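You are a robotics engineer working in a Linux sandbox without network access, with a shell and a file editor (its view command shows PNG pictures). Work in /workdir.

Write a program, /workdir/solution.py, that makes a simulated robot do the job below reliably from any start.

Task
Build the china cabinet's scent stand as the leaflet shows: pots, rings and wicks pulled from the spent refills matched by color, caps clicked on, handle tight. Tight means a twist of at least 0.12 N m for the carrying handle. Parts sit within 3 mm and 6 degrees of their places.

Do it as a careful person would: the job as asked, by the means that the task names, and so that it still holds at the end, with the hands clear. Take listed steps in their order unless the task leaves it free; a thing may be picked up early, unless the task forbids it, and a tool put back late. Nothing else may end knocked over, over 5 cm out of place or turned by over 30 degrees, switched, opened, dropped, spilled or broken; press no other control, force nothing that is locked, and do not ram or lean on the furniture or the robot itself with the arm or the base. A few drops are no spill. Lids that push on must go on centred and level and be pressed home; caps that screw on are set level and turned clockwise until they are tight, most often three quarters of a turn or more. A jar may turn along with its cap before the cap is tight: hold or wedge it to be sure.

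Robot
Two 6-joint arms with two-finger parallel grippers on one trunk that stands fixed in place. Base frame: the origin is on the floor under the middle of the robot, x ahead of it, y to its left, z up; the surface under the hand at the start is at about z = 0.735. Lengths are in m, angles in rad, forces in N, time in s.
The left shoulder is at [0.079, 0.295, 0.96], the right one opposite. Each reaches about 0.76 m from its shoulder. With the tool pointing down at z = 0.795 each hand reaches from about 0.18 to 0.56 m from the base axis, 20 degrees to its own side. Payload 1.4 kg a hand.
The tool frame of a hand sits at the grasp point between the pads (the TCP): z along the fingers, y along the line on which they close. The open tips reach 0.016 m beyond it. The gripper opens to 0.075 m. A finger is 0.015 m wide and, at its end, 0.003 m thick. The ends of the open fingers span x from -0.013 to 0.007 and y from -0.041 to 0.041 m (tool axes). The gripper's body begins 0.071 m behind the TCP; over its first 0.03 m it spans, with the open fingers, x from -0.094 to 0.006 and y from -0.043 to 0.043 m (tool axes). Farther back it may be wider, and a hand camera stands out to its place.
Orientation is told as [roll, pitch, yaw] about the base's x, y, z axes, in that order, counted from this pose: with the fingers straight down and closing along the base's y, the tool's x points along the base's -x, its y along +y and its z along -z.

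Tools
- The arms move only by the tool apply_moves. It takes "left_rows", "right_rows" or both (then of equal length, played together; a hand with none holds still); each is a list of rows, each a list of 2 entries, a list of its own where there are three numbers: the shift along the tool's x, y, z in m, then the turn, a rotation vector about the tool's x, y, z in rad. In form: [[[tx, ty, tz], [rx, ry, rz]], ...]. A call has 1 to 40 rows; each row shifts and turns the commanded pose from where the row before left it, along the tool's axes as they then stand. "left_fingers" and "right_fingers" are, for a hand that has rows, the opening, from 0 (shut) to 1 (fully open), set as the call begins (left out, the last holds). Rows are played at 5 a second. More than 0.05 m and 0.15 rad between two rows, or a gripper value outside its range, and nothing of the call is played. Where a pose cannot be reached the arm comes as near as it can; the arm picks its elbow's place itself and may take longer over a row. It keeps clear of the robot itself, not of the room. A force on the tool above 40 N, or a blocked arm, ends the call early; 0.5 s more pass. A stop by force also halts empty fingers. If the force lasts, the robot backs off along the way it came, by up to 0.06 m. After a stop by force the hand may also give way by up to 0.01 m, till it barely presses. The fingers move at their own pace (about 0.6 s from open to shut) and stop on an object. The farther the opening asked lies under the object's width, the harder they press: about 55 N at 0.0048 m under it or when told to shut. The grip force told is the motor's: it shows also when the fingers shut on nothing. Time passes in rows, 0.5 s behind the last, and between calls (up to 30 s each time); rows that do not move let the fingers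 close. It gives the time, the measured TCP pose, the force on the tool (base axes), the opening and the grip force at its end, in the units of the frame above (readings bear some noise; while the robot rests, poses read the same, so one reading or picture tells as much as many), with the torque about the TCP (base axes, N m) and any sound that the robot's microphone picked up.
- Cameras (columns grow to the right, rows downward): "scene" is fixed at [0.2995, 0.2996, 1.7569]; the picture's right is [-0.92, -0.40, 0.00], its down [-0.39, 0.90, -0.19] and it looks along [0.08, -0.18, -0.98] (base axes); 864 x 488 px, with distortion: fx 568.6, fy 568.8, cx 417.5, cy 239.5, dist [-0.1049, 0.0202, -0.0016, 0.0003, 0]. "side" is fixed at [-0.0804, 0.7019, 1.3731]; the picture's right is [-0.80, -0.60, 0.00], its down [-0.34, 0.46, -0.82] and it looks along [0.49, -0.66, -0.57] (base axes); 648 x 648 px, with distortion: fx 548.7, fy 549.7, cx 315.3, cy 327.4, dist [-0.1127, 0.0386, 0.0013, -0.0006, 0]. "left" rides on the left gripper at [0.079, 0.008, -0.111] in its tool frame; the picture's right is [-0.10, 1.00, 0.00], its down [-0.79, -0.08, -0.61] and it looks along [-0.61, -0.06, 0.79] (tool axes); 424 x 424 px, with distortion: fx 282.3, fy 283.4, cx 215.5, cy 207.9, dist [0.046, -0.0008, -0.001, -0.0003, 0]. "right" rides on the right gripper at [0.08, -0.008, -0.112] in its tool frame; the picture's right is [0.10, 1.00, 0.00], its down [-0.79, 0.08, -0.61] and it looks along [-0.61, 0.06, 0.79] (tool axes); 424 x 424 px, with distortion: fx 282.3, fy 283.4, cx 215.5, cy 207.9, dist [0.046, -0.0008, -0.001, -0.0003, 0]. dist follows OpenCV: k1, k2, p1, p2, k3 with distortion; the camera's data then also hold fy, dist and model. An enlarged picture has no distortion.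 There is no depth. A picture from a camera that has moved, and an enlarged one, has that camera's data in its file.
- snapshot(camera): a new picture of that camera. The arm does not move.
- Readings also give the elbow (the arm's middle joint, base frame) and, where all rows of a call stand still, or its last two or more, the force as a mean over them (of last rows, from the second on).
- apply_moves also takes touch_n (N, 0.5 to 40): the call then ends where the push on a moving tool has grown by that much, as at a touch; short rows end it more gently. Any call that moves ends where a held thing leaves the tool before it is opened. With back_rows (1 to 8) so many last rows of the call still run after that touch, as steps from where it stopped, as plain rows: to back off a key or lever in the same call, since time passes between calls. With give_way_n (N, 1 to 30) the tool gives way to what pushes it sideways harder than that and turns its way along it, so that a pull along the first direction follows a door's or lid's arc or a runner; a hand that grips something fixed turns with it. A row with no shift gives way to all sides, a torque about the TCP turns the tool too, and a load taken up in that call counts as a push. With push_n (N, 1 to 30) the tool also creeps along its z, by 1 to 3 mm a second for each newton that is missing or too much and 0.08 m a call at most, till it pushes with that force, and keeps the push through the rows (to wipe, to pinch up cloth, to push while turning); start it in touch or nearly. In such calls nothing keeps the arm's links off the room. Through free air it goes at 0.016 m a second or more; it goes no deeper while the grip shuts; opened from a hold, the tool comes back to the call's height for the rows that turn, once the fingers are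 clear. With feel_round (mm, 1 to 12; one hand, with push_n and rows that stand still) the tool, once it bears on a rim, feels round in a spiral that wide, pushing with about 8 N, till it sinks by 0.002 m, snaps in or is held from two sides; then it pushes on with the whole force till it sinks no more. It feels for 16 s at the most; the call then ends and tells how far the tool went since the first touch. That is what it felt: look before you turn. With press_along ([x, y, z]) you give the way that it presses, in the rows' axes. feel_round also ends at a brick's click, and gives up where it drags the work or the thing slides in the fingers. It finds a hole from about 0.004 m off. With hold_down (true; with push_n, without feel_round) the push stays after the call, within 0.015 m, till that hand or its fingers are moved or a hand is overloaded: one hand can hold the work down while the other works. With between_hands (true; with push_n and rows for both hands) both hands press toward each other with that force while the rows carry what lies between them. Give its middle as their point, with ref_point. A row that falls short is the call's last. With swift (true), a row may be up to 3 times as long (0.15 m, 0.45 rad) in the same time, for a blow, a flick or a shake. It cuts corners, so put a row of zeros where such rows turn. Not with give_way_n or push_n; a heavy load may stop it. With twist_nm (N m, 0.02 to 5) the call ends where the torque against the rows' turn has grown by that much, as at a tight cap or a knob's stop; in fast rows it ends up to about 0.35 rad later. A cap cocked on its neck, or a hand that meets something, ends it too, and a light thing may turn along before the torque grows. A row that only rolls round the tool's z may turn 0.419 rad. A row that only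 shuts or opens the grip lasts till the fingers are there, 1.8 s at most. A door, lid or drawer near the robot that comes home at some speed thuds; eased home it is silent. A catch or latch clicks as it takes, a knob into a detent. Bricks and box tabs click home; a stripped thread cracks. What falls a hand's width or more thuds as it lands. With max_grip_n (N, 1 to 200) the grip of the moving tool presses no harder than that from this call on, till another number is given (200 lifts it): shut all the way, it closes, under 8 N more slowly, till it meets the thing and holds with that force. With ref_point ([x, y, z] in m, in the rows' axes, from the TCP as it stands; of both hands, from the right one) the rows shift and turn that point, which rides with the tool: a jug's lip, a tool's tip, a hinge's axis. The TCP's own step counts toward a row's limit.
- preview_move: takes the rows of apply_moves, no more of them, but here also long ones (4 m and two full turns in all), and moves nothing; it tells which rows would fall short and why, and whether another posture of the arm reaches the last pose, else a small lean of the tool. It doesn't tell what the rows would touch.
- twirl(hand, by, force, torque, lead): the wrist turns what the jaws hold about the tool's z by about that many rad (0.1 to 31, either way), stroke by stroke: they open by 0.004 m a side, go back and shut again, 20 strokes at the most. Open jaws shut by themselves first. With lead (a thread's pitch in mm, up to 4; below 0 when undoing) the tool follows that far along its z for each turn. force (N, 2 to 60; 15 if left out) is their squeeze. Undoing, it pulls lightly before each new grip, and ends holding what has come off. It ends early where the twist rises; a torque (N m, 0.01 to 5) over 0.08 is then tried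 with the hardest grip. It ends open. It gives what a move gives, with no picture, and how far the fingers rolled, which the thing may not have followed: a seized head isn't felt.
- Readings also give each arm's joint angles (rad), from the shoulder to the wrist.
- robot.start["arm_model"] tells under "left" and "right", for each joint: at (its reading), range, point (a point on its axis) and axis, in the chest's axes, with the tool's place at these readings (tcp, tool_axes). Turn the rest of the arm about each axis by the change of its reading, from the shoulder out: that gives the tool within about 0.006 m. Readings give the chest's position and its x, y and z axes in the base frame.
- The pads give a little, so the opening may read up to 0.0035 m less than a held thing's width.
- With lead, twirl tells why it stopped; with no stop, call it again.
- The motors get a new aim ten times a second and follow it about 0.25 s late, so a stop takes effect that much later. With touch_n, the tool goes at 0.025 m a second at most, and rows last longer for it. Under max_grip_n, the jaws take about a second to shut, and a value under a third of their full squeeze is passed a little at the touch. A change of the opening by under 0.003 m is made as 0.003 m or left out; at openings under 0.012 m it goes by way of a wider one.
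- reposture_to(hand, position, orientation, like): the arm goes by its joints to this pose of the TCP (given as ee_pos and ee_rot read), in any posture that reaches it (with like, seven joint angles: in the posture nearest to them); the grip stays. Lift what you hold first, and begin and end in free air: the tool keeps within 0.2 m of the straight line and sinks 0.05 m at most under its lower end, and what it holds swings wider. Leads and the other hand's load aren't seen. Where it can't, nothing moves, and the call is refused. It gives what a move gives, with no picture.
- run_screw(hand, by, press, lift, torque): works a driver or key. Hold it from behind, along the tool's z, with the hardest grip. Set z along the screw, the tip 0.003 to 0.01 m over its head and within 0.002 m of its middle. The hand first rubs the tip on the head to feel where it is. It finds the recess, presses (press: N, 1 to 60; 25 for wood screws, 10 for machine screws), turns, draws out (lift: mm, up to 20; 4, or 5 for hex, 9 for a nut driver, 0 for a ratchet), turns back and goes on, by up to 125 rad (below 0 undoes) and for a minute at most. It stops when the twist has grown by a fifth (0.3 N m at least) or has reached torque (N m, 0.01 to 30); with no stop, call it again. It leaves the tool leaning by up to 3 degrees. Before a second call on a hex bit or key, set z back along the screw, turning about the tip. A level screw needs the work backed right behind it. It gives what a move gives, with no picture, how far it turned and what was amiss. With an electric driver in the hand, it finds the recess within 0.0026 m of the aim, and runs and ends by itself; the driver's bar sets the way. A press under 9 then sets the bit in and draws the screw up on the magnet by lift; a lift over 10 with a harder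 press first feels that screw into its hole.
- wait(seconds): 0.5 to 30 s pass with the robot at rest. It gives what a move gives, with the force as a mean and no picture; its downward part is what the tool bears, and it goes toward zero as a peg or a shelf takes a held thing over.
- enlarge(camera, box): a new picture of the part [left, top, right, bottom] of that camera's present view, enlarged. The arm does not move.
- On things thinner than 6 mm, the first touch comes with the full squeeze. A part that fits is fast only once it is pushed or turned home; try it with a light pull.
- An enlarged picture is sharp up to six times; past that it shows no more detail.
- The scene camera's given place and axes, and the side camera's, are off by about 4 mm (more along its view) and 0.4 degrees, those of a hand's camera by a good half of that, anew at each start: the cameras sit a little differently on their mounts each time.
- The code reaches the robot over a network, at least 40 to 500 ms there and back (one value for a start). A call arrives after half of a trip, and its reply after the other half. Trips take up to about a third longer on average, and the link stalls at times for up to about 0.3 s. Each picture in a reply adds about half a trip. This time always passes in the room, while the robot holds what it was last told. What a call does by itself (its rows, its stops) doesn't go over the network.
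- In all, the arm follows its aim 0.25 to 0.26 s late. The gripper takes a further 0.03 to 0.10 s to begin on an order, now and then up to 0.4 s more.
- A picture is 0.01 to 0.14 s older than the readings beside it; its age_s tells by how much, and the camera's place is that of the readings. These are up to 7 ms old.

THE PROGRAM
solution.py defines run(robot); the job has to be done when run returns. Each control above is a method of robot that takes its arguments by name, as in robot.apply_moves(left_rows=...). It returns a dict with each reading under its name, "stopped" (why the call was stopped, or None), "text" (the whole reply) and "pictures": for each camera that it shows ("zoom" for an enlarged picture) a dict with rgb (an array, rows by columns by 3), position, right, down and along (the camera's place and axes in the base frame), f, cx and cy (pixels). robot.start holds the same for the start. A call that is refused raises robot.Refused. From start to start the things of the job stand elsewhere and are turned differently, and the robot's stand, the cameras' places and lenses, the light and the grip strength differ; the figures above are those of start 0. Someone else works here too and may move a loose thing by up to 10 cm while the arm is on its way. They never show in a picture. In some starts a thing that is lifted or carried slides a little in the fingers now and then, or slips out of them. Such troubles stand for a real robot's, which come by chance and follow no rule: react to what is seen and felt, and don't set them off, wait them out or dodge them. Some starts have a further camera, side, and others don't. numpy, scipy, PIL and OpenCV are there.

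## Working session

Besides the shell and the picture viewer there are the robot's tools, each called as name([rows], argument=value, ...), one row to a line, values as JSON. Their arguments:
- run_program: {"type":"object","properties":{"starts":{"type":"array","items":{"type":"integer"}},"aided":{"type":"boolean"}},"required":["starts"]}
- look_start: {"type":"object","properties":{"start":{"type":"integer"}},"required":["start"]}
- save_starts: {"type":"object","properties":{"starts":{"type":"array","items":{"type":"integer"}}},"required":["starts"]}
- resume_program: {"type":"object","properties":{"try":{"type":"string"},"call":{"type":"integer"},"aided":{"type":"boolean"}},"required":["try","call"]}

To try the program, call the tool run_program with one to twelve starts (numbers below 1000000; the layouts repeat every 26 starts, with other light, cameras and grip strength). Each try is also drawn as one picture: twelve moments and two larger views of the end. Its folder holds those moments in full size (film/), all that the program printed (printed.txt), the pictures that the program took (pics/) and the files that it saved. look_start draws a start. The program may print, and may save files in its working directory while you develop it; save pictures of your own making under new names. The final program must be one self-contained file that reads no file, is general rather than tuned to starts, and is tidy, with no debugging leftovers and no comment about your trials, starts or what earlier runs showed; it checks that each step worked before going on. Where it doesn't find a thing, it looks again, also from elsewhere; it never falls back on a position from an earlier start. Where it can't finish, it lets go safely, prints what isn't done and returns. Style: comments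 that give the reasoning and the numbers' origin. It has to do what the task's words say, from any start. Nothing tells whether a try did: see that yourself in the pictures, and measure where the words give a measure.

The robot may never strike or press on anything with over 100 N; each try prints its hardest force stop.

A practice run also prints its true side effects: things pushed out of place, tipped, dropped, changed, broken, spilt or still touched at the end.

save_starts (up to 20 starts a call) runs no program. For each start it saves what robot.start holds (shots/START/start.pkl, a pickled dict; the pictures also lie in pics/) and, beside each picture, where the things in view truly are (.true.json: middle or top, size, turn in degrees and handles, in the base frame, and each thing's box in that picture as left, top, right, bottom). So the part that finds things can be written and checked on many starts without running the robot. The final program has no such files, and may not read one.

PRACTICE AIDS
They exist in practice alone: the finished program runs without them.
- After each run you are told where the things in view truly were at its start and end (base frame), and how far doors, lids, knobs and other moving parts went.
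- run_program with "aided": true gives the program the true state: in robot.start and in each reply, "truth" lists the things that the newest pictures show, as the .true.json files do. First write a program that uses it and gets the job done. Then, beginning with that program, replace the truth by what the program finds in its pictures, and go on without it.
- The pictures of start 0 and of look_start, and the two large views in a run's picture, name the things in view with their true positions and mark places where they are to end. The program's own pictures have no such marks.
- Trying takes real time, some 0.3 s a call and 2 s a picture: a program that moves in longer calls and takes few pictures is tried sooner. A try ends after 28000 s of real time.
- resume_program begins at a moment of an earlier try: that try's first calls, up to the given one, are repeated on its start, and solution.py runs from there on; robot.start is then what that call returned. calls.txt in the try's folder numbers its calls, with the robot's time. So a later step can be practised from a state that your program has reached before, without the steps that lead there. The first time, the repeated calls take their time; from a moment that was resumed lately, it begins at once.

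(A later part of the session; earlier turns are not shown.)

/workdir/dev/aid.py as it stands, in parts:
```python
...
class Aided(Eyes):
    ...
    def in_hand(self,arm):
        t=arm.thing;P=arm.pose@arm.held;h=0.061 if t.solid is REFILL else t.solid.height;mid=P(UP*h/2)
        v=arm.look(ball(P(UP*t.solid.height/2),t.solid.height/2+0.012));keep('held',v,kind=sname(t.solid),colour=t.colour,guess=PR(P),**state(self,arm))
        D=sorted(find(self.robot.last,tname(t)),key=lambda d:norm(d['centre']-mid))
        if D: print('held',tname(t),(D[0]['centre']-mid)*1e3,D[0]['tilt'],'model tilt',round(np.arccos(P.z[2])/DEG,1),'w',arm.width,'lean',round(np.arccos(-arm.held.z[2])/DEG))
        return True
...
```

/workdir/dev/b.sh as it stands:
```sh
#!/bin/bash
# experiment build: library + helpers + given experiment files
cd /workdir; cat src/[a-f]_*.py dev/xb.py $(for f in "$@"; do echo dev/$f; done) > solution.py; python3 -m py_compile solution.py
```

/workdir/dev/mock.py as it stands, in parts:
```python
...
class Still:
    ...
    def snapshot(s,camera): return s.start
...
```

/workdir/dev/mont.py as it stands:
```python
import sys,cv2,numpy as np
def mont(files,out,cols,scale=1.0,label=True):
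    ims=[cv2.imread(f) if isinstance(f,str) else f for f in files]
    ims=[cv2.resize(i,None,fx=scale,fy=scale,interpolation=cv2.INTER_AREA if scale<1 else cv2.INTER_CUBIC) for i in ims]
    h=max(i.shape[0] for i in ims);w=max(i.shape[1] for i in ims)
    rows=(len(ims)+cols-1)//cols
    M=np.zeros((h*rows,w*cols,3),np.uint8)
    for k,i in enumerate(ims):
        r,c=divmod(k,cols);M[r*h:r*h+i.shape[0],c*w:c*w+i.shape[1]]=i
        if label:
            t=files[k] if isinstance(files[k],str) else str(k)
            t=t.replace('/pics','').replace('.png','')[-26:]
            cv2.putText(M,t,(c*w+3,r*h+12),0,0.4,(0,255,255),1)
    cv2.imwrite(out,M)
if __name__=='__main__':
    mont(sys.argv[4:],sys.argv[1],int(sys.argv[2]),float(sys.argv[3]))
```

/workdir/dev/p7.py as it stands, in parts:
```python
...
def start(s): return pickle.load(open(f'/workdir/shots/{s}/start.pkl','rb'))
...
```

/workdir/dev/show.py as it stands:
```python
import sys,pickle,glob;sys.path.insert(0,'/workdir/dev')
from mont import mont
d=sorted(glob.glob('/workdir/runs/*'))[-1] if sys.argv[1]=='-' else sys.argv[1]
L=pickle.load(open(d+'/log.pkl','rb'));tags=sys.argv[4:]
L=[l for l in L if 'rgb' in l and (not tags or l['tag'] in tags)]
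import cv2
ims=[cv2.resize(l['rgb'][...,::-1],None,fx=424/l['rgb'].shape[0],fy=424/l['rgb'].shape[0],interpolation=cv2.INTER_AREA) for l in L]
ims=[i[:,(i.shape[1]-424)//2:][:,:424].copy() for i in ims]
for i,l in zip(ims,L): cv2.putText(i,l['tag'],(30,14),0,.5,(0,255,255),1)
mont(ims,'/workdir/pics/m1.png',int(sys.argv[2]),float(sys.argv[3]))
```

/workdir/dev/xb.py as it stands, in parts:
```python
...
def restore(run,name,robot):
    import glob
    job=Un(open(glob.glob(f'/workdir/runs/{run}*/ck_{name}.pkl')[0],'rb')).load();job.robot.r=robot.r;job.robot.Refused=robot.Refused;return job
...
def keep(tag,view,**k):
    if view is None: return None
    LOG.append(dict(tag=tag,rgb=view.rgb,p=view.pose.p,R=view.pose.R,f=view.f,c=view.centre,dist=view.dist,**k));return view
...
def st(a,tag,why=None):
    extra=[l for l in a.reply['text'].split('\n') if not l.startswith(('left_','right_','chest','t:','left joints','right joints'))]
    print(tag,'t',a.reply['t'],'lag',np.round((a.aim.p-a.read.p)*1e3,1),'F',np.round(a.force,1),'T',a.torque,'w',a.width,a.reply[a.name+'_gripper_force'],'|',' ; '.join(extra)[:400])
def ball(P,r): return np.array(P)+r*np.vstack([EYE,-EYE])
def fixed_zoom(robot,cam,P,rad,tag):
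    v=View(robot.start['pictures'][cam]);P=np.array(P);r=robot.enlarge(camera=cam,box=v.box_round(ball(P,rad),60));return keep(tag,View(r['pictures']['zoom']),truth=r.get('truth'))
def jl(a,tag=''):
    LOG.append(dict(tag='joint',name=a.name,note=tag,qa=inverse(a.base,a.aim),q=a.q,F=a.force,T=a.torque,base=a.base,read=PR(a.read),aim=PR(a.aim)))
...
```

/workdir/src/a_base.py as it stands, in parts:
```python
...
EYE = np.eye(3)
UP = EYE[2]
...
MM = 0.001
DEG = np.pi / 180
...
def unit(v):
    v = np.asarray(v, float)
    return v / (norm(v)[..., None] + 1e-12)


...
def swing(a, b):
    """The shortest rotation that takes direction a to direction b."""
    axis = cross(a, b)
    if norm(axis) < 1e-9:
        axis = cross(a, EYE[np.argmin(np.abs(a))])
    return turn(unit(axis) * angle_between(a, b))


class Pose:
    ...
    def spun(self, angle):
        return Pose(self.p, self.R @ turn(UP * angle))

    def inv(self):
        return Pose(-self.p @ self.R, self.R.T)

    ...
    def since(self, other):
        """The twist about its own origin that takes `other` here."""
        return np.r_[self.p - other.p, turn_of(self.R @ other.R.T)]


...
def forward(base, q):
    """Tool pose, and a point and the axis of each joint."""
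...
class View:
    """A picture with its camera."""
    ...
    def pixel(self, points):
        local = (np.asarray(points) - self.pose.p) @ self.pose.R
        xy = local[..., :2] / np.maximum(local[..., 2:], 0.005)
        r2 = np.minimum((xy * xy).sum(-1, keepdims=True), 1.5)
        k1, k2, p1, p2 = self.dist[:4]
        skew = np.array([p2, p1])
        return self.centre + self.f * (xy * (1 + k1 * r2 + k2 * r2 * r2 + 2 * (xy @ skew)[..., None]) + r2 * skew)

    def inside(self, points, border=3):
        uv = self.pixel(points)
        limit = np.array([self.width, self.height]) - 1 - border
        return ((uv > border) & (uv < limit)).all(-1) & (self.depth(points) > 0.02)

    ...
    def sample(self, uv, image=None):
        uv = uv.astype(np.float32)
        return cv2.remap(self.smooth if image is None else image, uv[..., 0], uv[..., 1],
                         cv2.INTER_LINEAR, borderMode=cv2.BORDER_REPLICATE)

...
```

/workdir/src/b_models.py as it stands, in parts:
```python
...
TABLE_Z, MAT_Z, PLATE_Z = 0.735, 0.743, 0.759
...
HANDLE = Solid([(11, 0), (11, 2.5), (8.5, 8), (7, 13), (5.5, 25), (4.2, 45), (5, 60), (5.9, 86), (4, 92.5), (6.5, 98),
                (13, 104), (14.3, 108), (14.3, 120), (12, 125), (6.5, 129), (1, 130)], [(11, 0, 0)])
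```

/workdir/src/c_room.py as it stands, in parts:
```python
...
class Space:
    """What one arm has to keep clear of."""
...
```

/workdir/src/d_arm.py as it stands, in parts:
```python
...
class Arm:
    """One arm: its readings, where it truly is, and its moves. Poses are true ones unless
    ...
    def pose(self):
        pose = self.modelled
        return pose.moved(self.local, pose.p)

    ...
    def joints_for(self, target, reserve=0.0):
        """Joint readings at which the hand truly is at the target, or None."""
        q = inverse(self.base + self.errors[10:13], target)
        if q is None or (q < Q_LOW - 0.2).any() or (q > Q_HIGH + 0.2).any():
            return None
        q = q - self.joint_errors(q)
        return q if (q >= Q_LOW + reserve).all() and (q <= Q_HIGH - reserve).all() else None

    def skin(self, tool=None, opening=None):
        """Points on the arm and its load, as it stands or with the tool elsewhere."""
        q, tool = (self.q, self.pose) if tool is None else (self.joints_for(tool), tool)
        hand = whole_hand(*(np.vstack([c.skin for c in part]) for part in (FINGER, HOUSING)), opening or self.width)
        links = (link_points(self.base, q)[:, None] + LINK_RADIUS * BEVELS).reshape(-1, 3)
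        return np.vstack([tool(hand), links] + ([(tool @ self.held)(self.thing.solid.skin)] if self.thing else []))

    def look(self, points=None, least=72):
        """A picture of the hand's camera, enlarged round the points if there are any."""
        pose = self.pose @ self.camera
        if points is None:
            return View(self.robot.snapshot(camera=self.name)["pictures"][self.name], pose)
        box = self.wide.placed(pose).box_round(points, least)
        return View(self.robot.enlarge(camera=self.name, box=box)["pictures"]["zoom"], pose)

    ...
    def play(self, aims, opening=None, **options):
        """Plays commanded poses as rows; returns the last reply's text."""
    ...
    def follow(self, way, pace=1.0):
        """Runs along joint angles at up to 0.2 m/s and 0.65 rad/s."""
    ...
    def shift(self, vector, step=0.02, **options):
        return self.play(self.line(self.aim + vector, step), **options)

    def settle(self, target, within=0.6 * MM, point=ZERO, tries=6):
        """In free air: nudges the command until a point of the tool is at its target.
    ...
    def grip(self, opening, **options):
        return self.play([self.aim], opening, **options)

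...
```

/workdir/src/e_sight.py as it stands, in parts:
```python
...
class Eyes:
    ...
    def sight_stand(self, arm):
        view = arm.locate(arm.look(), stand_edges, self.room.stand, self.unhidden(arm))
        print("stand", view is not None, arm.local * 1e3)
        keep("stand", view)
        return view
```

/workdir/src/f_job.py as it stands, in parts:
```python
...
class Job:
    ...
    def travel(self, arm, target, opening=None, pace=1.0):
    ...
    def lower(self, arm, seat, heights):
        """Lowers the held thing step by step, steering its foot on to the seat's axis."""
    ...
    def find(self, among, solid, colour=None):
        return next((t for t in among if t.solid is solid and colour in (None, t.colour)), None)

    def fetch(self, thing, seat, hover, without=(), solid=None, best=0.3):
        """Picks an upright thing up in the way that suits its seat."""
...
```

View /workdir/pics/m2.png

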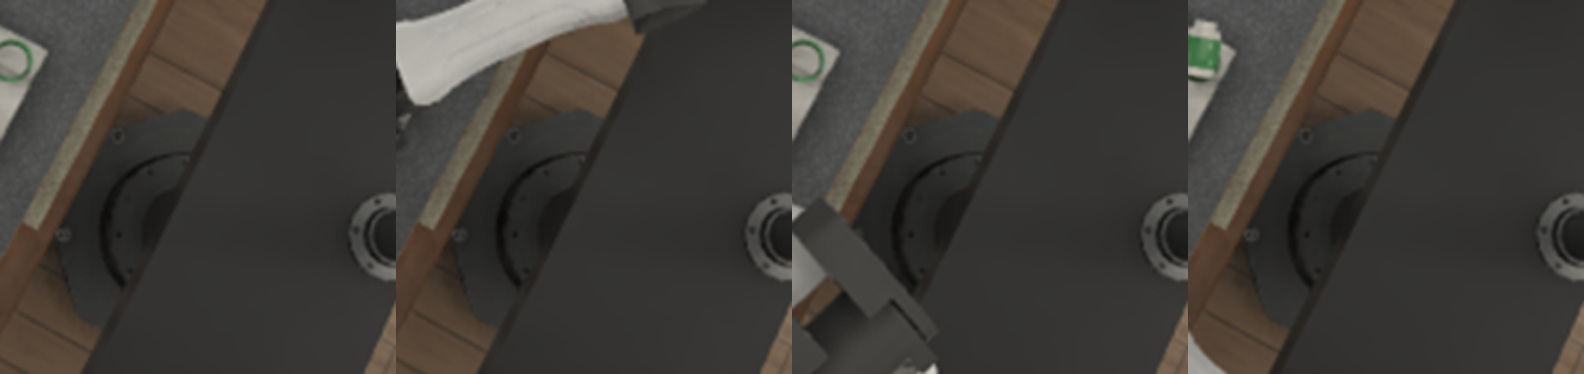

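View /workdir/pics/m1.png

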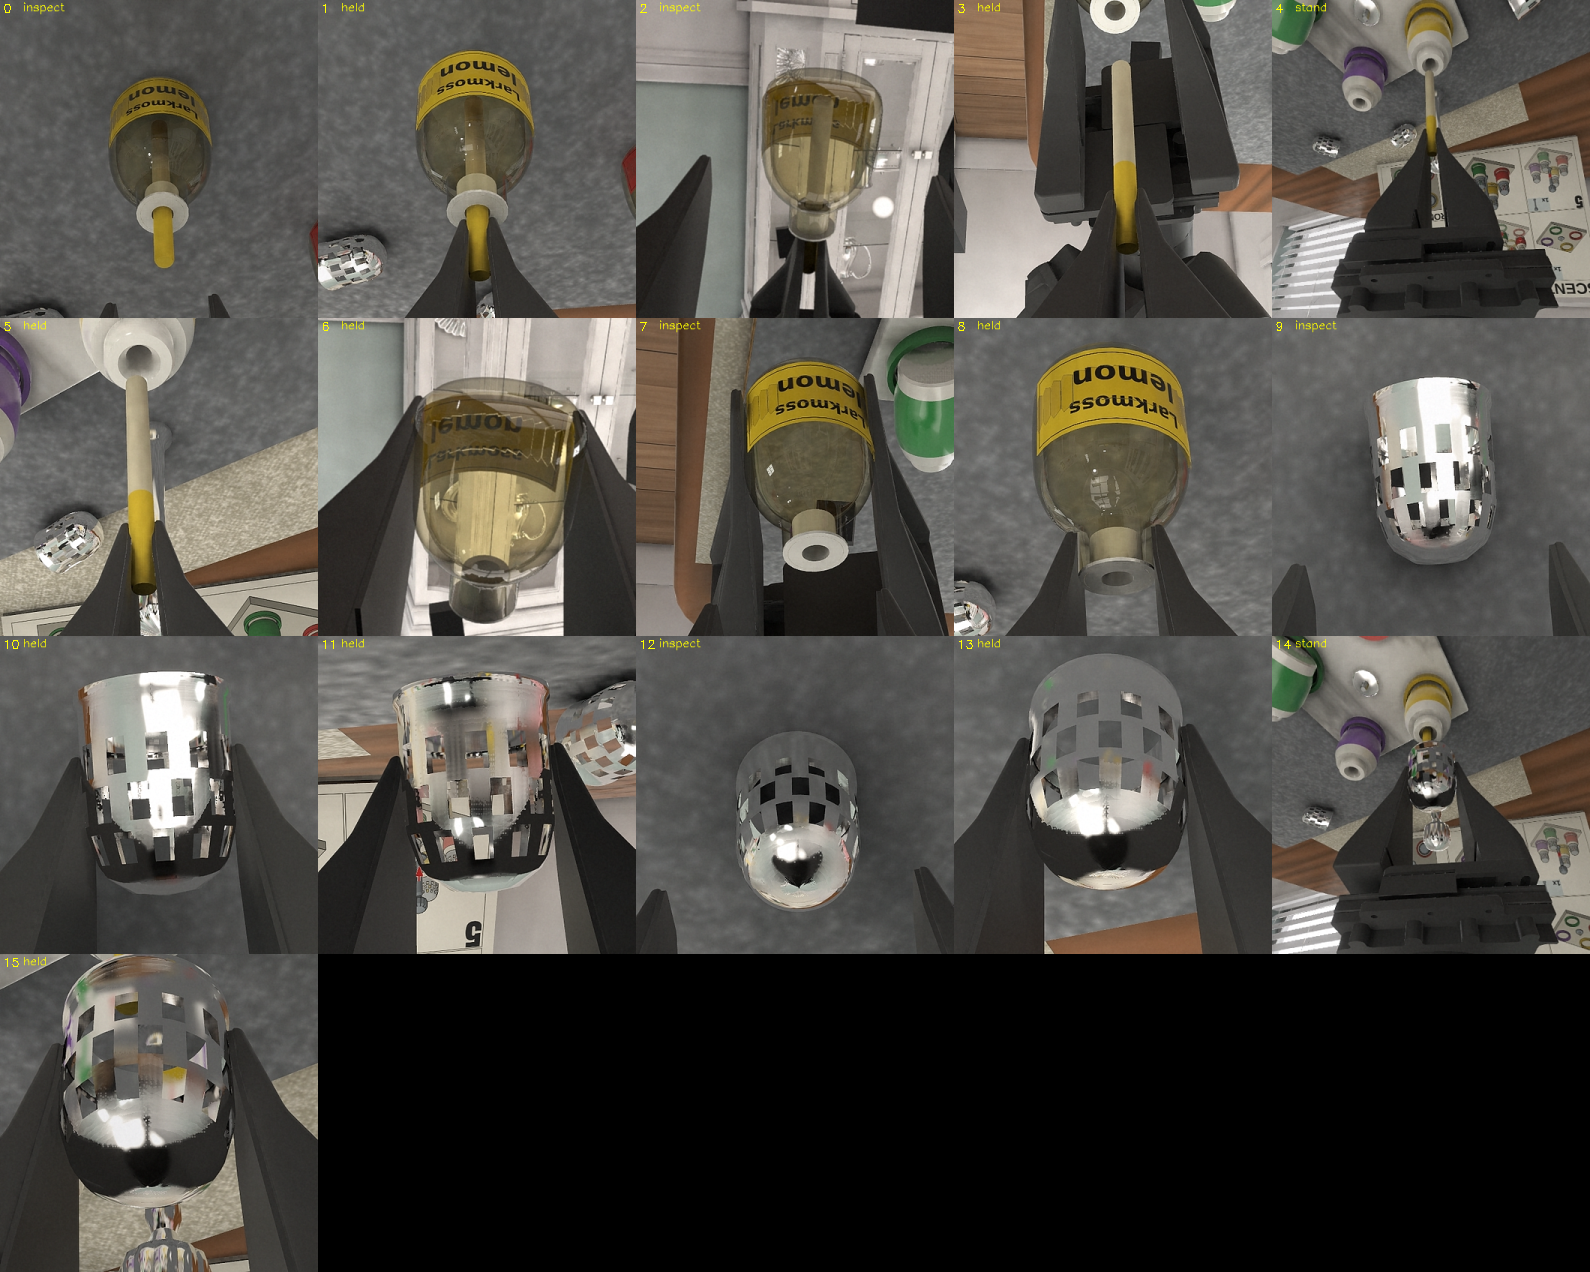

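```bash
cd /workdir
cat > dev/e11.py <<'EOF'
def main(robot):
    job=restore('014','cal',robot);robot=job.robot;room=job.room
    handle=job.find(room.loose,HANDLE);seat=room.stand+UP*0.002
    arm=job.fetch(handle,seat,0.035,best=0.3)
    space=Space(room,arm)
    spins=np.arange(-180,180,5)*DEG
    ok=[s for s in spins if arm.joints_for(seat.spun(s)@arm.held.inv(),0.05) is not None];print(np.round(np.array(ok)/DEG))
    ok=np.unwrap(ok);hi,lo=ok.max(),ok.min()
    if hi-lo>6: raise Exception('wrap')
    mid=(hi+lo)/2;hi=min(hi,mid+0.9);lo=max(lo,mid-0.9)
    job.travel(arm,(seat.spun(hi)+UP*0.035)@arm.held.inv())
    job.eyes.sight_stand(arm);job.eyes.in_hand(arm)
    def show(tag):
        keep('screw',arm.look(ball(seat.p+UP*0.02,0.04)));d=find(robot.last,'handle')
        print(tag,d and (d[0]['centre'],d[0]['tilt'],d[0]['yaw']),'foot',(arm.pose(arm.held.p)-seat.p)*1e3,[ (t['yaw'],t['centre']) for t in find(robot.last,'scent stand')])
    print('rests',job.lower(arm,seat.spun(hi),np.array([18,14,11,8,4,0,-4])*MM));show('set');st(arm,'set')
    z=arm.pose(arm.held.p)[2]-seat.p[2]
    for i in range(9):
        rest=arm.aim;pivot=arm.pose.p+ (arm.read.p-arm.pose.p)
        aims=[]
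        off=arm.aim.since(forward(arm.base,arm.joints_for((seat.spun(hi)+UP*z)@arm.held.inv()))[0])
        for s in np.linspace(hi,lo,16)[1:]:
            a=forward(arm.base,arm.joints_for((seat.spun(s)+UP*z)@arm.held.inv()))[0];aims.append(a+UP*-0.008)
        stop=False
        try: arm.play(aims,twist_nm=0.2)
        except Trouble as e: print(e);stop=True
        st(arm,f'stroke {i}');jl(arm);show(f'stroke {i} {round((hi-lo)/DEG)}')
        z=arm.pose(arm.held.p)[2]-seat.p[2]
        arm.grip(0.045);show('open')
        if stop and i>0: break
        q=arm.q;now=(arm.pose@arm.held).R;s0=np.arctan2(now[1,0],now[0,0]);s0=mid+(s0-mid+np.pi)%(2*np.pi)-np.pi
        arm.play([forward(arm.base,arm.joints_for((seat.spun(s)+UP*z)@arm.held.inv()))[0] for s in np.linspace(s0,hi,16)[1:]])
        arm.settle((seat.spun(hi)+UP*z)@arm.held.inv(),1*MM,tries=2)
        arm.grip(0)
    arm.shift(-0.06*arm.pose.z)
    fixed_zoom(robot,'side',job.room.stand.p+UP*.06,0.08,'end')
EOF
dev/b.sh aid.py e11.py
```

```text
(no output)
```

resume_program(try="runs/014_start5", call=28, aided=true)

```text
start 5: the program ran to its end; ended at 195 s after 88 calls; force stops 0; side effects: scent handle is still touched; picture: runs/017_start5/film.png
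truly, at the start (base frame, m): yellow scent pot middle [0.368, -0.119, 0.773], turned 162.0 degrees; yellow wick middle [0.365, 0.282, 0.788], turned -99.0 degrees; purple scent pot middle [0.337, 0.189, 0.773], turned 101.0 degrees; purple wick middle [0.365, -0.188, 0.788], turned -93.0 degrees; red scent pot middle [0.473, -0.069, 0.773], turned -84.0 degrees; red wick middle [0.44, 0.377, 0.788], turned -87.0 degrees; green scent pot middle [0.434, 0.17, 0.773], turned 146.0 degrees; green wick middle [0.44, -0.283, 0.788], turned -81.0 degrees; pierced cap middle [0.497, 0.189, 0.759], turned 103.0 degrees; pierced cap middle [0.606, -0.034, 0.759], turned 100.0 degrees; pierced cap middle [0.58, 0.276, 0.759], turned 156.0 degrees; pierced cap middle [0.552, -0.176, 0.759], turned -153.0 degrees; carrying handle middle [0.565, 0.047, 0.808], turned 0.0 degrees; lilac refill bottle middle [0.365, -0.188, 0.773], turned -93.0 degrees; cherry refill bottle middle [0.44, 0.377, 0.773], turned -87.0 degrees; lemon refill bottle middle [0.365, 0.282, 0.773], turned -99.0 degrees
truly, at the end (base frame, m): yellow scent pot middle [0.368, -0.119, 0.773], turned 162.0 degrees; yellow wick middle [0.365, 0.282, 0.788], turned -99.0 degrees; purple scent pot middle [0.337, 0.189, 0.773], turned 101.0 degrees; purple wick middle [0.365, -0.188, 0.788], turned -93.0 degrees; red scent pot middle [0.473, -0.069, 0.773], turned -84.0 degrees; red wick middle [0.44, 0.377, 0.788], turned -87.0 degrees; green scent pot middle [0.434, 0.17, 0.773], turned 146.0 degrees; green wick middle [0.44, -0.283, 0.788], turned -81.0 degrees; pierced cap middle [0.492, 0.188, 0.759], turned -168.0 degrees; pierced cap middle [0.601, -0.035, 0.759], turned -172.0 degrees; pierced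 cap middle [0.58, 0.275, 0.759], turned -121.0 degrees; pierced cap middle [0.553, -0.177, 0.759], turned -70.0 degrees; carrying handle middle [0.38, 0.049, 0.842], turned -162.0 degrees; marble scent stand middle [0.375, 0.053, 0.772], turned -86.0 degrees; grey baize board middle [0.45, 0.047, 0.745], turned -90.0 degrees; lilac refill bottle middle [0.365, -0.188, 0.773], turned -93.0 degrees
) foot [-1.2555 -1.6531  2.8781] [(-90.0, [0.43, 0.047, 0.758])]
stroke 1 t 99.1 lag [ 0.5  0.4 -7.4] F [-7.9  2.   0.8] T [-0.13 -0.15  0.07] w 0.0272 54.0 | 
stroke 1 103 ([0.43, 0.047, 0.831], 0, -163.0) foot [-0.4927 -1.5075  6.9018] [(-90.0, [0.43, 0.047, 0.758])]
open ([0.43, 0.047, 0.831], 0, -163.0) foot [ 0.5957 -2.9694  6.642 ] [(-90.0, [0.43, 0.047, 0.758])]
stroke 2 t 113.8 lag [ 0.8  0.9 -6.4] F [-2.3  1.9  2.1] T [-0.03  0.14  0.04] w 0.0278 53.5 | 
stroke 2 103 ([0.43, 0.047, 0.83], 0, 94.0) foot [-0.5833 -1.3075  5.4211] [(-90.0, [0.43, 0.047, 0.758])]
open ([0.43, 0.047, 0.83], 0, 94.0) foot [-0.2847 -1.1847  5.525 ] [(-90.0, [0.43, 0.047, 0.758])]
stroke 3 t 124.8 lag [ 0.8  1.3 -8.3] F [-4.2  2.1  1.5] T [-0.11  0.02  0.08] w 0.0271 54.0 | 
stroke 3 103 ([0.43, 0.047, 0.83], 0, -9.0) foot [-1.0881 -2.4451  5.8121] [(-90.0, [0.43, 0.047, 0.758])]
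open ([0.43, 0.047, 0.83], 0, -9.0) foot [ 0.8212 -2.9988  4.8496] [(-90.0, [0.43, 0.047, 0.758])]
stroke 4 t 135.8 lag [ 0.4  1.6 -7. ] F [-4.9  2.   0.2] T [-0.02 -0.03  0.08] w 0.0277 53.6 | 
stroke 4 103 ([0.43, 0.047, 0.83], 0, -111.0) foot [-0.564  -3.0777  4.9162] [(-90.0, [0.43, 0.047, 0.758])]
open ([0.43, 0.047, 0.83], 0, -111.0) foot [ 0.0104 -3.3037  5.1291] [(-90.0, [0.43, 0.047, 0.758])]
stroke 5 t 148.3 lag [ 1.   1.1 -6.8] F [-5.   2.2  0.7] T [-0.02 -0.04  0.06] w 0.0275 54.1 | 
stroke 5 103 ([0.43, 0.047, 0.829], 0, 145.0) foot [-1.374  -2.3598  3.8172] [(-90.0, [0.43, 0.047, 0.758])]
open ([0.43, 0.047, 0.829], 0, 145.0) foot [-1.6541 -2.9041  4.0237] [(-90.0, [0.43, 0.047, 0.758])]
stroke 6 t 161.7 lag [ 0.8  1.  -6.8] F [-0.2  0.3  0.9] T [0.02 0.06 0.05] w 0.0275 54.2 | 
stroke 6 103 ([0.43, 0.047, 0.829], 0, 43.0) foot [-0.4751 -2.63    2.7822] [(-90.0, [0.43, 0.047, 0.758])]
open ([0.43, 0.047, 0.829], 0, 43.0) foot [-1.0807 -2.9543  0.8661] [(-90.0, [0.43, 0.047, 0.758])]
stroke 7 t 172.7 lag [ 0.4  0.3 -7.4] F [-7.2  2.5  2. ] T [-0.06  0.03  0.08] w 0.0275 54.1 | 
stroke 7 103 ([0.43, 0.047, 0.829], 0, -59.0) foot [-0.3047 -1.6243  2.3862] [(-90.0, [0.43, 0.047, 0.758])]
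open ([0.43, 0.047, 0.829], 0, -59.0) foot [-1.5272 -1.4295 -1.8776] [(-90.0, [0.43, 0.047, 0.758])]
stroke 8 t 183.8 lag [ 0.6  0.5 -6.8] F [ 0.9 -0.5  1.6] T [0.08 0.02 0.07] w 0.0271 54.1 | 
stroke 8 103 ([0.43, 0.047, 0.829], 0, -161.0) foot [-0.2301 -1.7911  1.4118] [(-90.0, [0.43, 0.047, 0.758])]
open ([0.43, 0.047, 0.829], 0, -161.0) foot [-0.5303 -2.2836  1.3118] [(-90.0, [0.43, 0.047, 0.758])]
```

```bash
cd /workdir && head -14 runs/017*/printed.txt | cut -c1-250; python3 - <<'EOF'
s=open('dev/e11.py').read()
s=s.replace("for i in range(9):","for i in range(22):").replace("mid+0.9","mid+1.25").replace("mid-0.9","mid-1.25").replace("linspace(hi,lo,16)","linspace(hi,lo,21)").replace("linspace(s0,hi,16)","linspace(s0,hi,21)").replace("arm.grip(0.045);show('open')","arm.grip(0.045)").replace("    arm.shift(-0.06","    arm.grip(0.05);arm.shift(-0.06").replace("if stop and i>0: break","stops+=stop\n        if stops>2: break").replace("    for i in range(22)","    stops=0\n    for i in range(22)").replace("twist_nm=0.2","twist_nm=0.2+0.1*stops").replace("d[0]['centre'],d[0]['tilt'],d[0]['yaw']","d[0]['centre'][2],d[0]['yaw']").replace("[ (t['yaw'],t['centre']) for","[ t['yaw'] for")
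open('dev/e11.py','w').write(s)
EOF
dev/b.sh aid.py e11.py; python3 dev/show.py - 6 0.6 inspect held stand screw; python3 - <<'EOF'
import cv2
im=cv2.imread('/workdir/pics/m1.png');cv2.imwrite('/workdir/pics/m1.png',im[:255])
EOF
```

```text
inspect handle [0. 0. 0.] 0
held handle [-1.3263 -0.3406 -2.9578] 1 model tilt 1.2 w 0.0275 lean 33
[-105. -100.  -95.  -90.  -85.  -80.  -75.  -70.  -65.  -60.  -55.  -50.  -45.  -40.  -35.  -30.  -25.  -20.  -15.  -10.   -5.    0.    5.   10.   15.   20.   25.   30.   35.   40.   45.   50.   55.
   60.   65.   70.   75.   80.   85.]
stand True [-0.2676 -0.4934  0.0567  0.2827  0.0422 -1.358 ]
held handle [ 0.1271  0.1193 -3.4774] 1 model tilt 0.3 w 0.0275 lean 33
rests 0.00795956071305104
set ([0.43, 0.047, 0.831], 0, 41.0) foot [2.0519 0.7253 7.9596] [(-90.0, [0.43, 0.047, 0.758])]
set t 83.3 lag [  0.3   0.3 -11.2] F [-0.7 -1.2  5.9] T [0.09 0.13 0.02] w 0.0275 54.0 | 
stroke 0 t 87.6 lag [ 0.9  0.7 -7.2] F [-2.8  1.   1.4] T [-0.01  0.13  0.03] w 0.0274 54.6 | 
stroke 0 103 ([0.43, 0.047, 0.831], 0, -62.0) foot [-0.5464 -1.5412  7.3344] [(-90.0, [0.43, 0.047, 0.758])]
open ([0.43, 0.047, 0.831], 0, -62.0) foot [-1.2555 -1.6531  2.8781] [(-90.0, [0.43, 0.047, 0.758])]
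stroke 1 t 99.1 lag [ 0.5  0.4 -7.4] F [-7.9  2.   0.8] T [-0.13 -0.15  0.07] w 0.0272 54.0 | 
stroke 1 103 ([0.43, 0.047, 0.831], 0, -163.0) foot [-0.4927 -1.5075  6.9018] [(-90.0, [0.43, 0.047, 0.758])]
```

View /workdir/pics/m1.png

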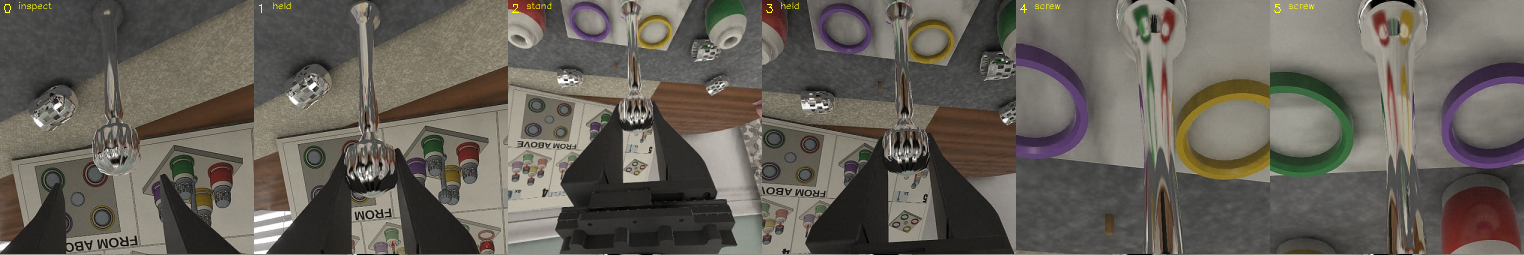

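resume_program(try="runs/014_start5", call=28, aided=true)

```text
start 5: the program ran to its end; ended at 388 s after 157 calls; force stops 0; side effects: none; picture: runs/018_start5/film.png
truly, at the start (base frame, m): yellow scent pot middle [0.368, -0.119, 0.773], turned 162.0 degrees; yellow wick middle [0.365, 0.282, 0.788], turned -99.0 degrees; purple scent pot middle [0.337, 0.189, 0.773], turned 101.0 degrees; purple wick middle [0.365, -0.188, 0.788], turned -93.0 degrees; red scent pot middle [0.473, -0.069, 0.773], turned -84.0 degrees; red wick middle [0.44, 0.377, 0.788], turned -87.0 degrees; green scent pot middle [0.434, 0.17, 0.773], turned 146.0 degrees; green wick middle [0.44, -0.283, 0.788], turned -81.0 degrees; pierced cap middle [0.497, 0.189, 0.759], turned 103.0 degrees; pierced cap middle [0.606, -0.034, 0.759], turned 100.0 degrees; pierced cap middle [0.58, 0.276, 0.759], turned 156.0 degrees; pierced cap middle [0.552, -0.176, 0.759], turned -153.0 degrees; carrying handle middle [0.565, 0.047, 0.808], turned 0.0 degrees; lilac refill bottle middle [0.365, -0.188, 0.773], turned -93.0 degrees; cherry refill bottle middle [0.44, 0.377, 0.773], turned -87.0 degrees; lemon refill bottle middle [0.365, 0.282, 0.773], turned -99.0 degrees
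truly, at the end (base frame, m): yellow scent pot middle [0.368, -0.119, 0.773], turned 162.0 degrees; yellow wick middle [0.365, 0.282, 0.788], turned -99.0 degrees; purple scent pot middle [0.337, 0.189, 0.773], turned 101.0 degrees; purple wick middle [0.365, -0.188, 0.788], turned -93.0 degrees; red scent pot middle [0.473, -0.069, 0.773], turned -84.0 degrees; red wick middle [0.44, 0.377, 0.788], turned -87.0 degrees; green scent pot middle [0.434, 0.17, 0.773], turned 146.0 degrees; green wick middle [0.44, -0.283, 0.788], turned -81.0 degrees; pierced cap middle [0.492, 0.188, 0.759], turned -168.0 degrees; pierced cap middle [0.601, -0.035, 0.759], turned -172.0 degrees; pierced cap middle [0.58, 0.275, 0.759], turned -121.0 degrees; pierced cap middle [0.553, -0.177, 0.759], turned -69.0 degrees; carrying handle middle [0.441, -0.029, 0.768], turned 141.0 degrees; marble scent stand middle [0.424, 0.048, 0.758], turned -91.0 degrees; grey baize board middle [0.45, 0.047, 0.745], turned -90.0 degrees; lilac refill bottle middle [0.365, -0.188, 0.773], turned -93.0 degrees
.8 -0.2  0.5] F [-5.8  2.6  1.8] T [ 0.01 -0.05  0.03] w 0.0 41.7 | 
stroke 8 143 (0.763, -179.0) foot [ -1.4054  -0.28   -49.2998] [-90.0]
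stroke 9 t 207.3 lag [0.6 1.  0. ] F [-6.5  2.4 -0.1] T [-0.03 -0.02  0.07] w 0.0 41.5 | 
stroke 9 143 (0.763, -179.0) foot [ -0.7638  -1.5879 -57.3259] [-90.0]
stroke 10 t 221.1 lag [-0.8 -0.8  0.4] F [-6.   1.4  0.9] T [ 0.05 -0.06  0.04] w 0.0 41.8 | 
stroke 10 143 (0.763, -179.0) foot [  0.2305   0.1479 -65.716 ] [-90.0]
stroke 11 t 233.8 lag [ 0.1  1.4 -1. ] F [ 3.2 -1.9 -0.8] T [0.02 0.04 0.06] w 0.0 40.3 | 
stroke 11 143 (0.763, -179.0) foot [  0.0956  -1.7239 -72.6904] [-90.0]
stroke 12 t 246.8 lag [-0.2 -0.9  1.1] F [ 4.5 -2.8 -1.1] T [0.03 0.06 0.08] w 0.0 41.8 | 
stroke 12 143 (0.763, -179.0) foot [  0.2061   0.4509 -81.7288] [-90.0]
stroke 13 t 262.4 lag [-3.6  1.2 -1.6] F [-2.3  0.6 -0.1] T [ 0.03 -0.02  0.03] w 0.0 41.8 | 
stroke 13 143 (0.764, -168.0) foot [  4.7017  -2.5067 -87.9933] [-90.0]
stroke 14 t 277.0 lag [-4.9  0.  -2.4] F [-3.2  0.5  1.4] T [ 0.03 -0.04  0.03] w 0.0 41.6 | 
stroke 14 143 (0.766, 156.0) foot [  6.5571  -1.4133 -93.4391] [-90.0]
the left arm stopped: stopped in row 3 (left hand): the held thing left the tool; the commanded pose is now the measured one
stroke 15 t 287.6 lag [0. 0. 0.] F [ 0.2  0.4 -0.1] T [-0.02 -0.02  0.  ] w 0.0 41.5 | stopped in row 3 (left hand): the held thing left the tool; the commanded pose is now the measured one
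stroke 15 143 (0.767, 143.0) foot [ 10.4492   1.7689 -96.1295] [-90.0]
stroke 16 t 302.3 lag [-6.9  5.3 -5.8] F [-4.6  0.8  1.7] T [ 0.06 -0.07  0.01] w 0.0 37.4 | 
stroke 16 143 (0.767, 143.0) foot [  9.8243  -8.9613 -97.9905] [-90.0]
stroke 17 t 317.1 lag [-7.3  4.7 -7.7] F [-2.1 -0.5  0.9] T [ 0.01 -0.06  0.07] w 0.0 41.3 | 
stroke 17 143 (0.767, 143.0) foot [ 10.2902  -8.1338 -97.9921] [-90.0]
stroke 18 t 332.3 lag [-7.4  6.1 -8.2] F [ 4.3 -1.3  2.2] T [ 0.01 -0.07  0.01] w 0.0 37.9 | 
stroke 18 143 (0.767, 143.0) foot [ 10.4088  -9.4464 -97.4977] [-90.0]
stroke 19 t 347.2 lag [-6.3  4.3 -7.3] F [-1.1  0.3  1.2] T [ 0.01 -0.07  0.03] w 0.0 36.9 | 
stroke 19 143 (0.768, 143.0) foot [  8.949   -7.2984 -97.9299] [-90.0]
stroke 20 t 360.2 lag [-6.6  6.1 -7.9] F [ 2.8 -1.7  0.6] T [-0.01 -0.03  0.01] w 0.0 40.3 | 
stroke 20 143 (0.768, 141.0) foot [  9.4868  -9.5345 -97.7048] [-90.0]
stroke 21 t 374.2 lag [-6.2  4.5 -7.7] F [-0.4 -0.5  1.9] T [ 0.05 -0.05  0.03] w 0.0 41.8 | 
stroke 21 143 (0.768, 141.0) foot [  8.964   -7.7707 -97.7256] [-90.0]
```

```bash
cd /workdir && head -22 runs/018*/printed.txt | cut -c1-170 | grep -v "^\[\|^  "; python3 dev/show.py - 7 0.55 inspect held stand screw; python3 - <<'EOF'
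import cv2
im=cv2.imread('/workdir/pics/m1.png');cv2.imwrite('/workdir/pics/m1.png',im[:466])
EOF
```

```text
inspect handle [0. 0. 0.] 0
held handle [ 1.6212 -0.821  -0.2203] 1 model tilt 1.3 w 0.0275 lean 33
stand True [-0.4921 -0.6008 -0.0766  0.1867  1.1775 -1.3076]
held handle [ 0.8975  0.6159 -0.5433] 2 model tilt 0.3 w 0.0275 lean 33
rests 0.013205960203752976
set (0.839, 61.0) foot [ 4.776  2.487 13.206] [-90.0]
set t 81.5 lag [ -1.4  -2.1 -17.8] F [-0.2 -0.3  6.3] T [0.05 0.16 0.01] w 0.0274 53.7 | 
stroke 0 t 86.8 lag [ 2.8  6.7 -7.1] F [-7.2  2.4  1.6] T [-0.1   0.09  0.04] w 0.0274 54.0 | 
stroke 0 143 (0.839, -83.0) foot [ -3.9593 -10.7196  12.3389] [-90.0]
stroke 1 t 99.5 lag [ 0.9  0.6 -0.4] F [ 0.3 -0.6  0.3] T [0.03 0.01 0.03] w 0.0 41.8 | 
stroke 1 143 (0.763, -179.0) foot [-1.4764 -0.8882  4.7084] [-90.0]
stroke 2 t 113.1 lag [ 1.3 -0.  -0.6] F [-3.   0.8 -1. ] T [-0.01 -0.01  0.05] w 0.0 41.1 | 
stroke 2 143 (0.763, -179.0) foot [-1.667  -0.0673 -2.6411] [-90.0]
stroke 3 t 127.1 lag [ 1.8 -0.3 -0.5] F [-4.6  1.4  0. ] T [-0.09  0.01  0.04] w 0.0 41.0 | 
stroke 3 143 (0.763, -179.0) foot [ -1.9836  -0.0303 -10.1015] [-90.0]
stroke 4 t 140.2 lag [ 1.5  0.7 -0.6] F [-5.8  1.8  0.4] T [-0.07 -0.01  0.03] w 0.0 41.8 | 
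stroke 4 143 (0.763, -179.0) foot [ -1.5     -1.2836 -17.4371] [-90.0]
stroke 5 t 154.3 lag [ 0.8 -1.2 -0.2] F [-1.2 -0.4  1.3] T [0.06 0.01 0.04] w 0.0 30.3 | 
stroke 5 143 (0.763, -179.0) foot [ -1.0622   0.3791 -25.1863] [-90.0]
stroke 6 t 167.7 lag [ 1.  -0.3  0. ] F [-2.3  0.8  0. ] T [ 0.01 -0.01  0.07] w 0.0 41.2 | 
```

View /workdir/pics/m1.png

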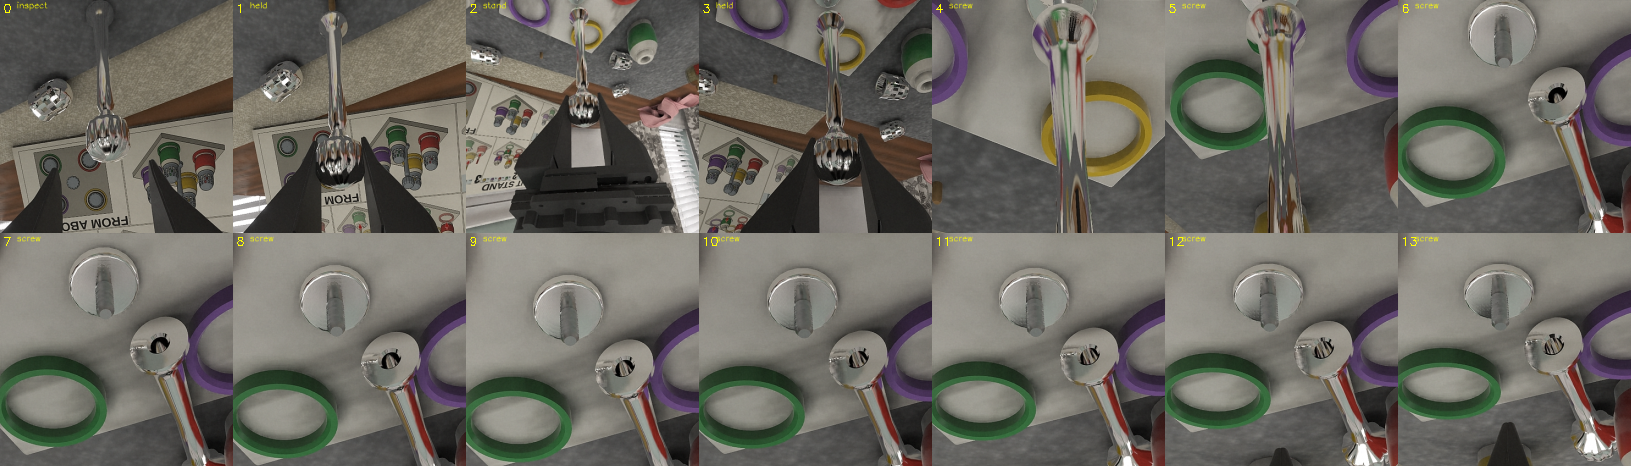

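```bash
cd /workdir
python3 - <<'EOF'
s=open('dev/e11.py').read()
s=s.replace("""    print('rests',job.lower(arm,seat.spun(hi),np.array([18,14,11,8,4,0,-4])*MM));show('set');st(arm,'set')
""","""    for k in range(5):
        robot.snapshot(camera=arm.name);c=np.array(find(robot.last,'handle')[0]['centre']);g=arm.pose.p
        P=arm.pose@arm.held;arm.held=arm.pose.inv()@Pose(c-0.065*unit(g-c),swing(P.z,unit(g-c))@P.R) if k else arm.held
        print('rests',job.lower(arm,seat.spun(hi),np.array([18,14,11,8,4,0,-4])*MM));show('set')
        if find(robot.last,'handle')[0]['centre'][2]<0.834: break
        arm.shift(UP*0.03)
    else: return
""")
s=s.replace("st(arm,f'stroke {i}');jl(arm);show(f'stroke {i} {round((hi-lo)/DEG)}')","jl(arm);show(f'stroke {i} T {arm.torque[2]}')").replace("+UP*-0.008","+UP*-0.006").replace("        z=arm.pose(arm.held.p)[2]-seat.p[2]\n        arm.grip(0.045)","        z=0.004\n        arm.grip(0.045)")
open('dev/e11.py','w').write(s)
EOF
dev/b.sh aid.py e11.py
```

```text
(no output)
```

resume_program(try="runs/014_start5", call=28, aided=true)

```text
start 5: the program ran to its end; ended at 259 s after 112 calls; force stops 0; side effects: none; picture: runs/019_start5/film.png
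truly, at the start (base frame, m): yellow scent pot middle [0.368, -0.119, 0.773], turned 162.0 degrees; yellow wick middle [0.365, 0.282, 0.788], turned -99.0 degrees; purple scent pot middle [0.337, 0.189, 0.773], turned 101.0 degrees; purple wick middle [0.365, -0.188, 0.788], turned -93.0 degrees; red scent pot middle [0.473, -0.069, 0.773], turned -84.0 degrees; red wick middle [0.44, 0.377, 0.788], turned -87.0 degrees; green scent pot middle [0.434, 0.17, 0.773], turned 146.0 degrees; green wick middle [0.44, -0.283, 0.788], turned -81.0 degrees; pierced cap middle [0.497, 0.189, 0.759], turned 103.0 degrees; pierced cap middle [0.606, -0.034, 0.759], turned 100.0 degrees; pierced cap middle [0.58, 0.276, 0.759], turned 156.0 degrees; pierced cap middle [0.552, -0.176, 0.759], turned -153.0 degrees; carrying handle middle [0.565, 0.047, 0.808], turned 0.0 degrees; lilac refill bottle middle [0.365, -0.188, 0.773], turned -93.0 degrees; cherry refill bottle middle [0.44, 0.377, 0.773], turned -87.0 degrees; lemon refill bottle middle [0.365, 0.282, 0.773], turned -99.0 degrees
truly, at the end (base frame, m): yellow scent pot middle [0.368, -0.119, 0.773], turned 162.0 degrees; yellow wick middle [0.365, 0.282, 0.788], turned -99.0 degrees; purple scent pot middle [0.337, 0.189, 0.773], turned 101.0 degrees; purple wick middle [0.365, -0.188, 0.788], turned -93.0 degrees; red scent pot middle [0.473, -0.069, 0.773], turned -84.0 degrees; red wick middle [0.44, 0.377, 0.788], turned -87.0 degrees; green scent pot middle [0.434, 0.17, 0.773], turned 146.0 degrees; green wick middle [0.44, -0.283, 0.788], turned -81.0 degrees; pierced cap middle [0.492, 0.188, 0.759], turned -168.0 degrees; pierced cap middle [0.601, -0.035, 0.759], turned -172.0 degrees; pierced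 cap middle [0.58, 0.275, 0.759], turned -121.0 degrees; pierced cap middle [0.552, -0.175, 0.759], turned 123.0 degrees; carrying handle middle [0.43, 0.047, 0.827], turned 62.0 degrees; marble scent stand middle [0.43, 0.047, 0.758], turned -91.0 degrees; grey baize board middle [0.45, 0.047, 0.745], turned -90.0 degrees; lilac refill bottle middle [0.365, -0.188, 0.773], turned -93.0 degrees
inspect handle [0. 0. 0.] 0
held handle [-0.8689 -1.0516  0.7263] 1 model tilt 1.0 w 0.0274 lean 33
[-105. -100.  -95.  -90.  -85.  -80.  -75.  -70.  -65.  -60.  -55.  -50.  -45.  -40.  -35.  -30.  -25.  -20.  -15.  -10.   -5.    0.    5.   10.   15.   20.   25.   30.   35.   40.   45.   50.   55.
   60.   65.   70.   75.   80.   85.]
stand True [-0.8635 -0.896  -0.1452  0.1113  1.9164 -1.8832]
held handle [-1.4445  0.027   0.0162] 1 model tilt 0.3 w 0.0274 lean 33
rests 0.005547372950047036
set (0.831, 62.0) foot [0.7204 0.2883 5.5474] [-90.0]
stroke 0 T 0.07 (0.831, -82.0) foot [-2.3004 -2.1227  3.9004] [-90.0]
stroke 1 T 0.03 (0.83, 135.0) foot [-2.3133 -2.8384  2.6163] [-90.0]
stroke 2 T 0.09 (0.83, -8.0) foot [-2.4902 -3.2313  2.0047] [-90.0]
stroke 3 T 0.08 (0.83, -151.0) foot [-2.2153 -3.4302  2.3075] [-90.0]
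stroke 4 T 0.08 (0.829, 65.0) foot [-2.3639 -3.2592  3.0231] [-90.0]
stroke 5 T 0.01 (0.829, -78.0) foot [-2.0931 -3.1743  1.5214] [-90.0]
stroke 6 T 0.03 (0.828, 139.0) foot [-2.3578 -3.1025  2.0871] [-90.0]
stroke 7 T 0.07 (0.828, -4.0) foot [-2.1242 -3.4013  1.5162] [-90.0]
stroke 8 T -0.04 (0.828, -147.0) foot [-3.1264 -4.7357  2.9383] [-90.0]
stroke 9 T 0.17 (0.827, 70.0) foot [-2.8005 -3.5094  2.3283] [-90.0]
the left arm stopped: stopped in row 3 (left hand): the torque grew by the amount asked; the commanded pose is now the measured one
stroke 10 T -0.17 (0.827, 66.0) foot [2.6638 2.0653 5.003 ] [-90.0]
the left arm stopped: stopped in row 3 (left hand): the torque grew by the amount asked; the commanded pose is now the measured one
stroke 11 T -0.16 (0.827, 67.0) foot [1.4618 0.4958 4.2859] [-90.0]
the left arm stopped: stopped in row 5 (left hand): the torque grew by the amount asked; the commanded pose is now the measured one
stroke 12 T -0.05 (0.827, 62.0) foot [4.0951 0.4011 3.0255] [-91.0]
```

```bash
cd /workdir
cat > dev/e12.py <<'EOF'
AREA=np.array([[0.17,-0.55],[0.97,0.65]])
def overview(robot,pitch=0.001):
    wide=View(robot.start['pictures']['scene']);eye=wide.pose.p
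    size=np.round((AREA[1]-AREA[0])/pitch).astype(int)
    f=(eye[2]-MAT_Z)/pitch;centre=(AREA[1]-eye[:2])/pitch
    grid=np.stack(np.meshgrid(AREA[1,0]-np.arange(size[0])*pitch,AREA[1,1]-np.arange(size[1])*pitch,[MAT_Z],indexing='ij'),-1)[:,:,0]
    uv=wide.pixel(grid[::20,::20].reshape(-1,3));limit=np.array([wide.width,wide.height])
    low,high=np.maximum(uv.min(0),0),np.minimum(uv.max(0),limit)
    tile=limit*min(1,1.1*wide.f[0]/f)
    n=np.ceil((high-low-0.06*tile)/(0.94*tile)).astype(int)
    rgb=wide.sample(wide.pixel(grid),wide.rgb);k=0
    for u in np.linspace(low[0],high[0]-tile[0],n[0]):
        for v in np.linspace(low[1],high[1]-tile[1],n[1]):
            c=np.clip([u,v],0,limit-tile)
            if ((uv>c)&(uv<c+tile)).all(1).mean()<0.03: continue
            z=View(robot.enlarge(camera='scene',box=[int(x) for x in (*c,*(c+tile))])['pictures']['zoom']);k+=1
            m=z.inside(grid,1);rgb[m]=z.sample(z.pixel(grid),z.rgb)[m]
    print('tiles',k,n,int(wide.f[0]))
    return View(dict(rgb=rgb,position=eye,right=-EYE[1],down=-EYE[0],along=-UP,f=f,cx=centre[1],cy=centre[0]))
def main(robot):
    job=Job(robot)
    for arm in job.arms: arm.follow(np.linspace(arm.q,[1.0*arm.side,-0.25,2.1,1.2,0,0],30))
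    t=robot.snapshot(camera='scene')
    keep('over',overview(robot),truth=t['truth'],arms=[a.skin() for a in job.arms],wide=t['pictures']['scene'])
EOF
dev/b.sh aid.py e12.py
```

```text
(no output)
```

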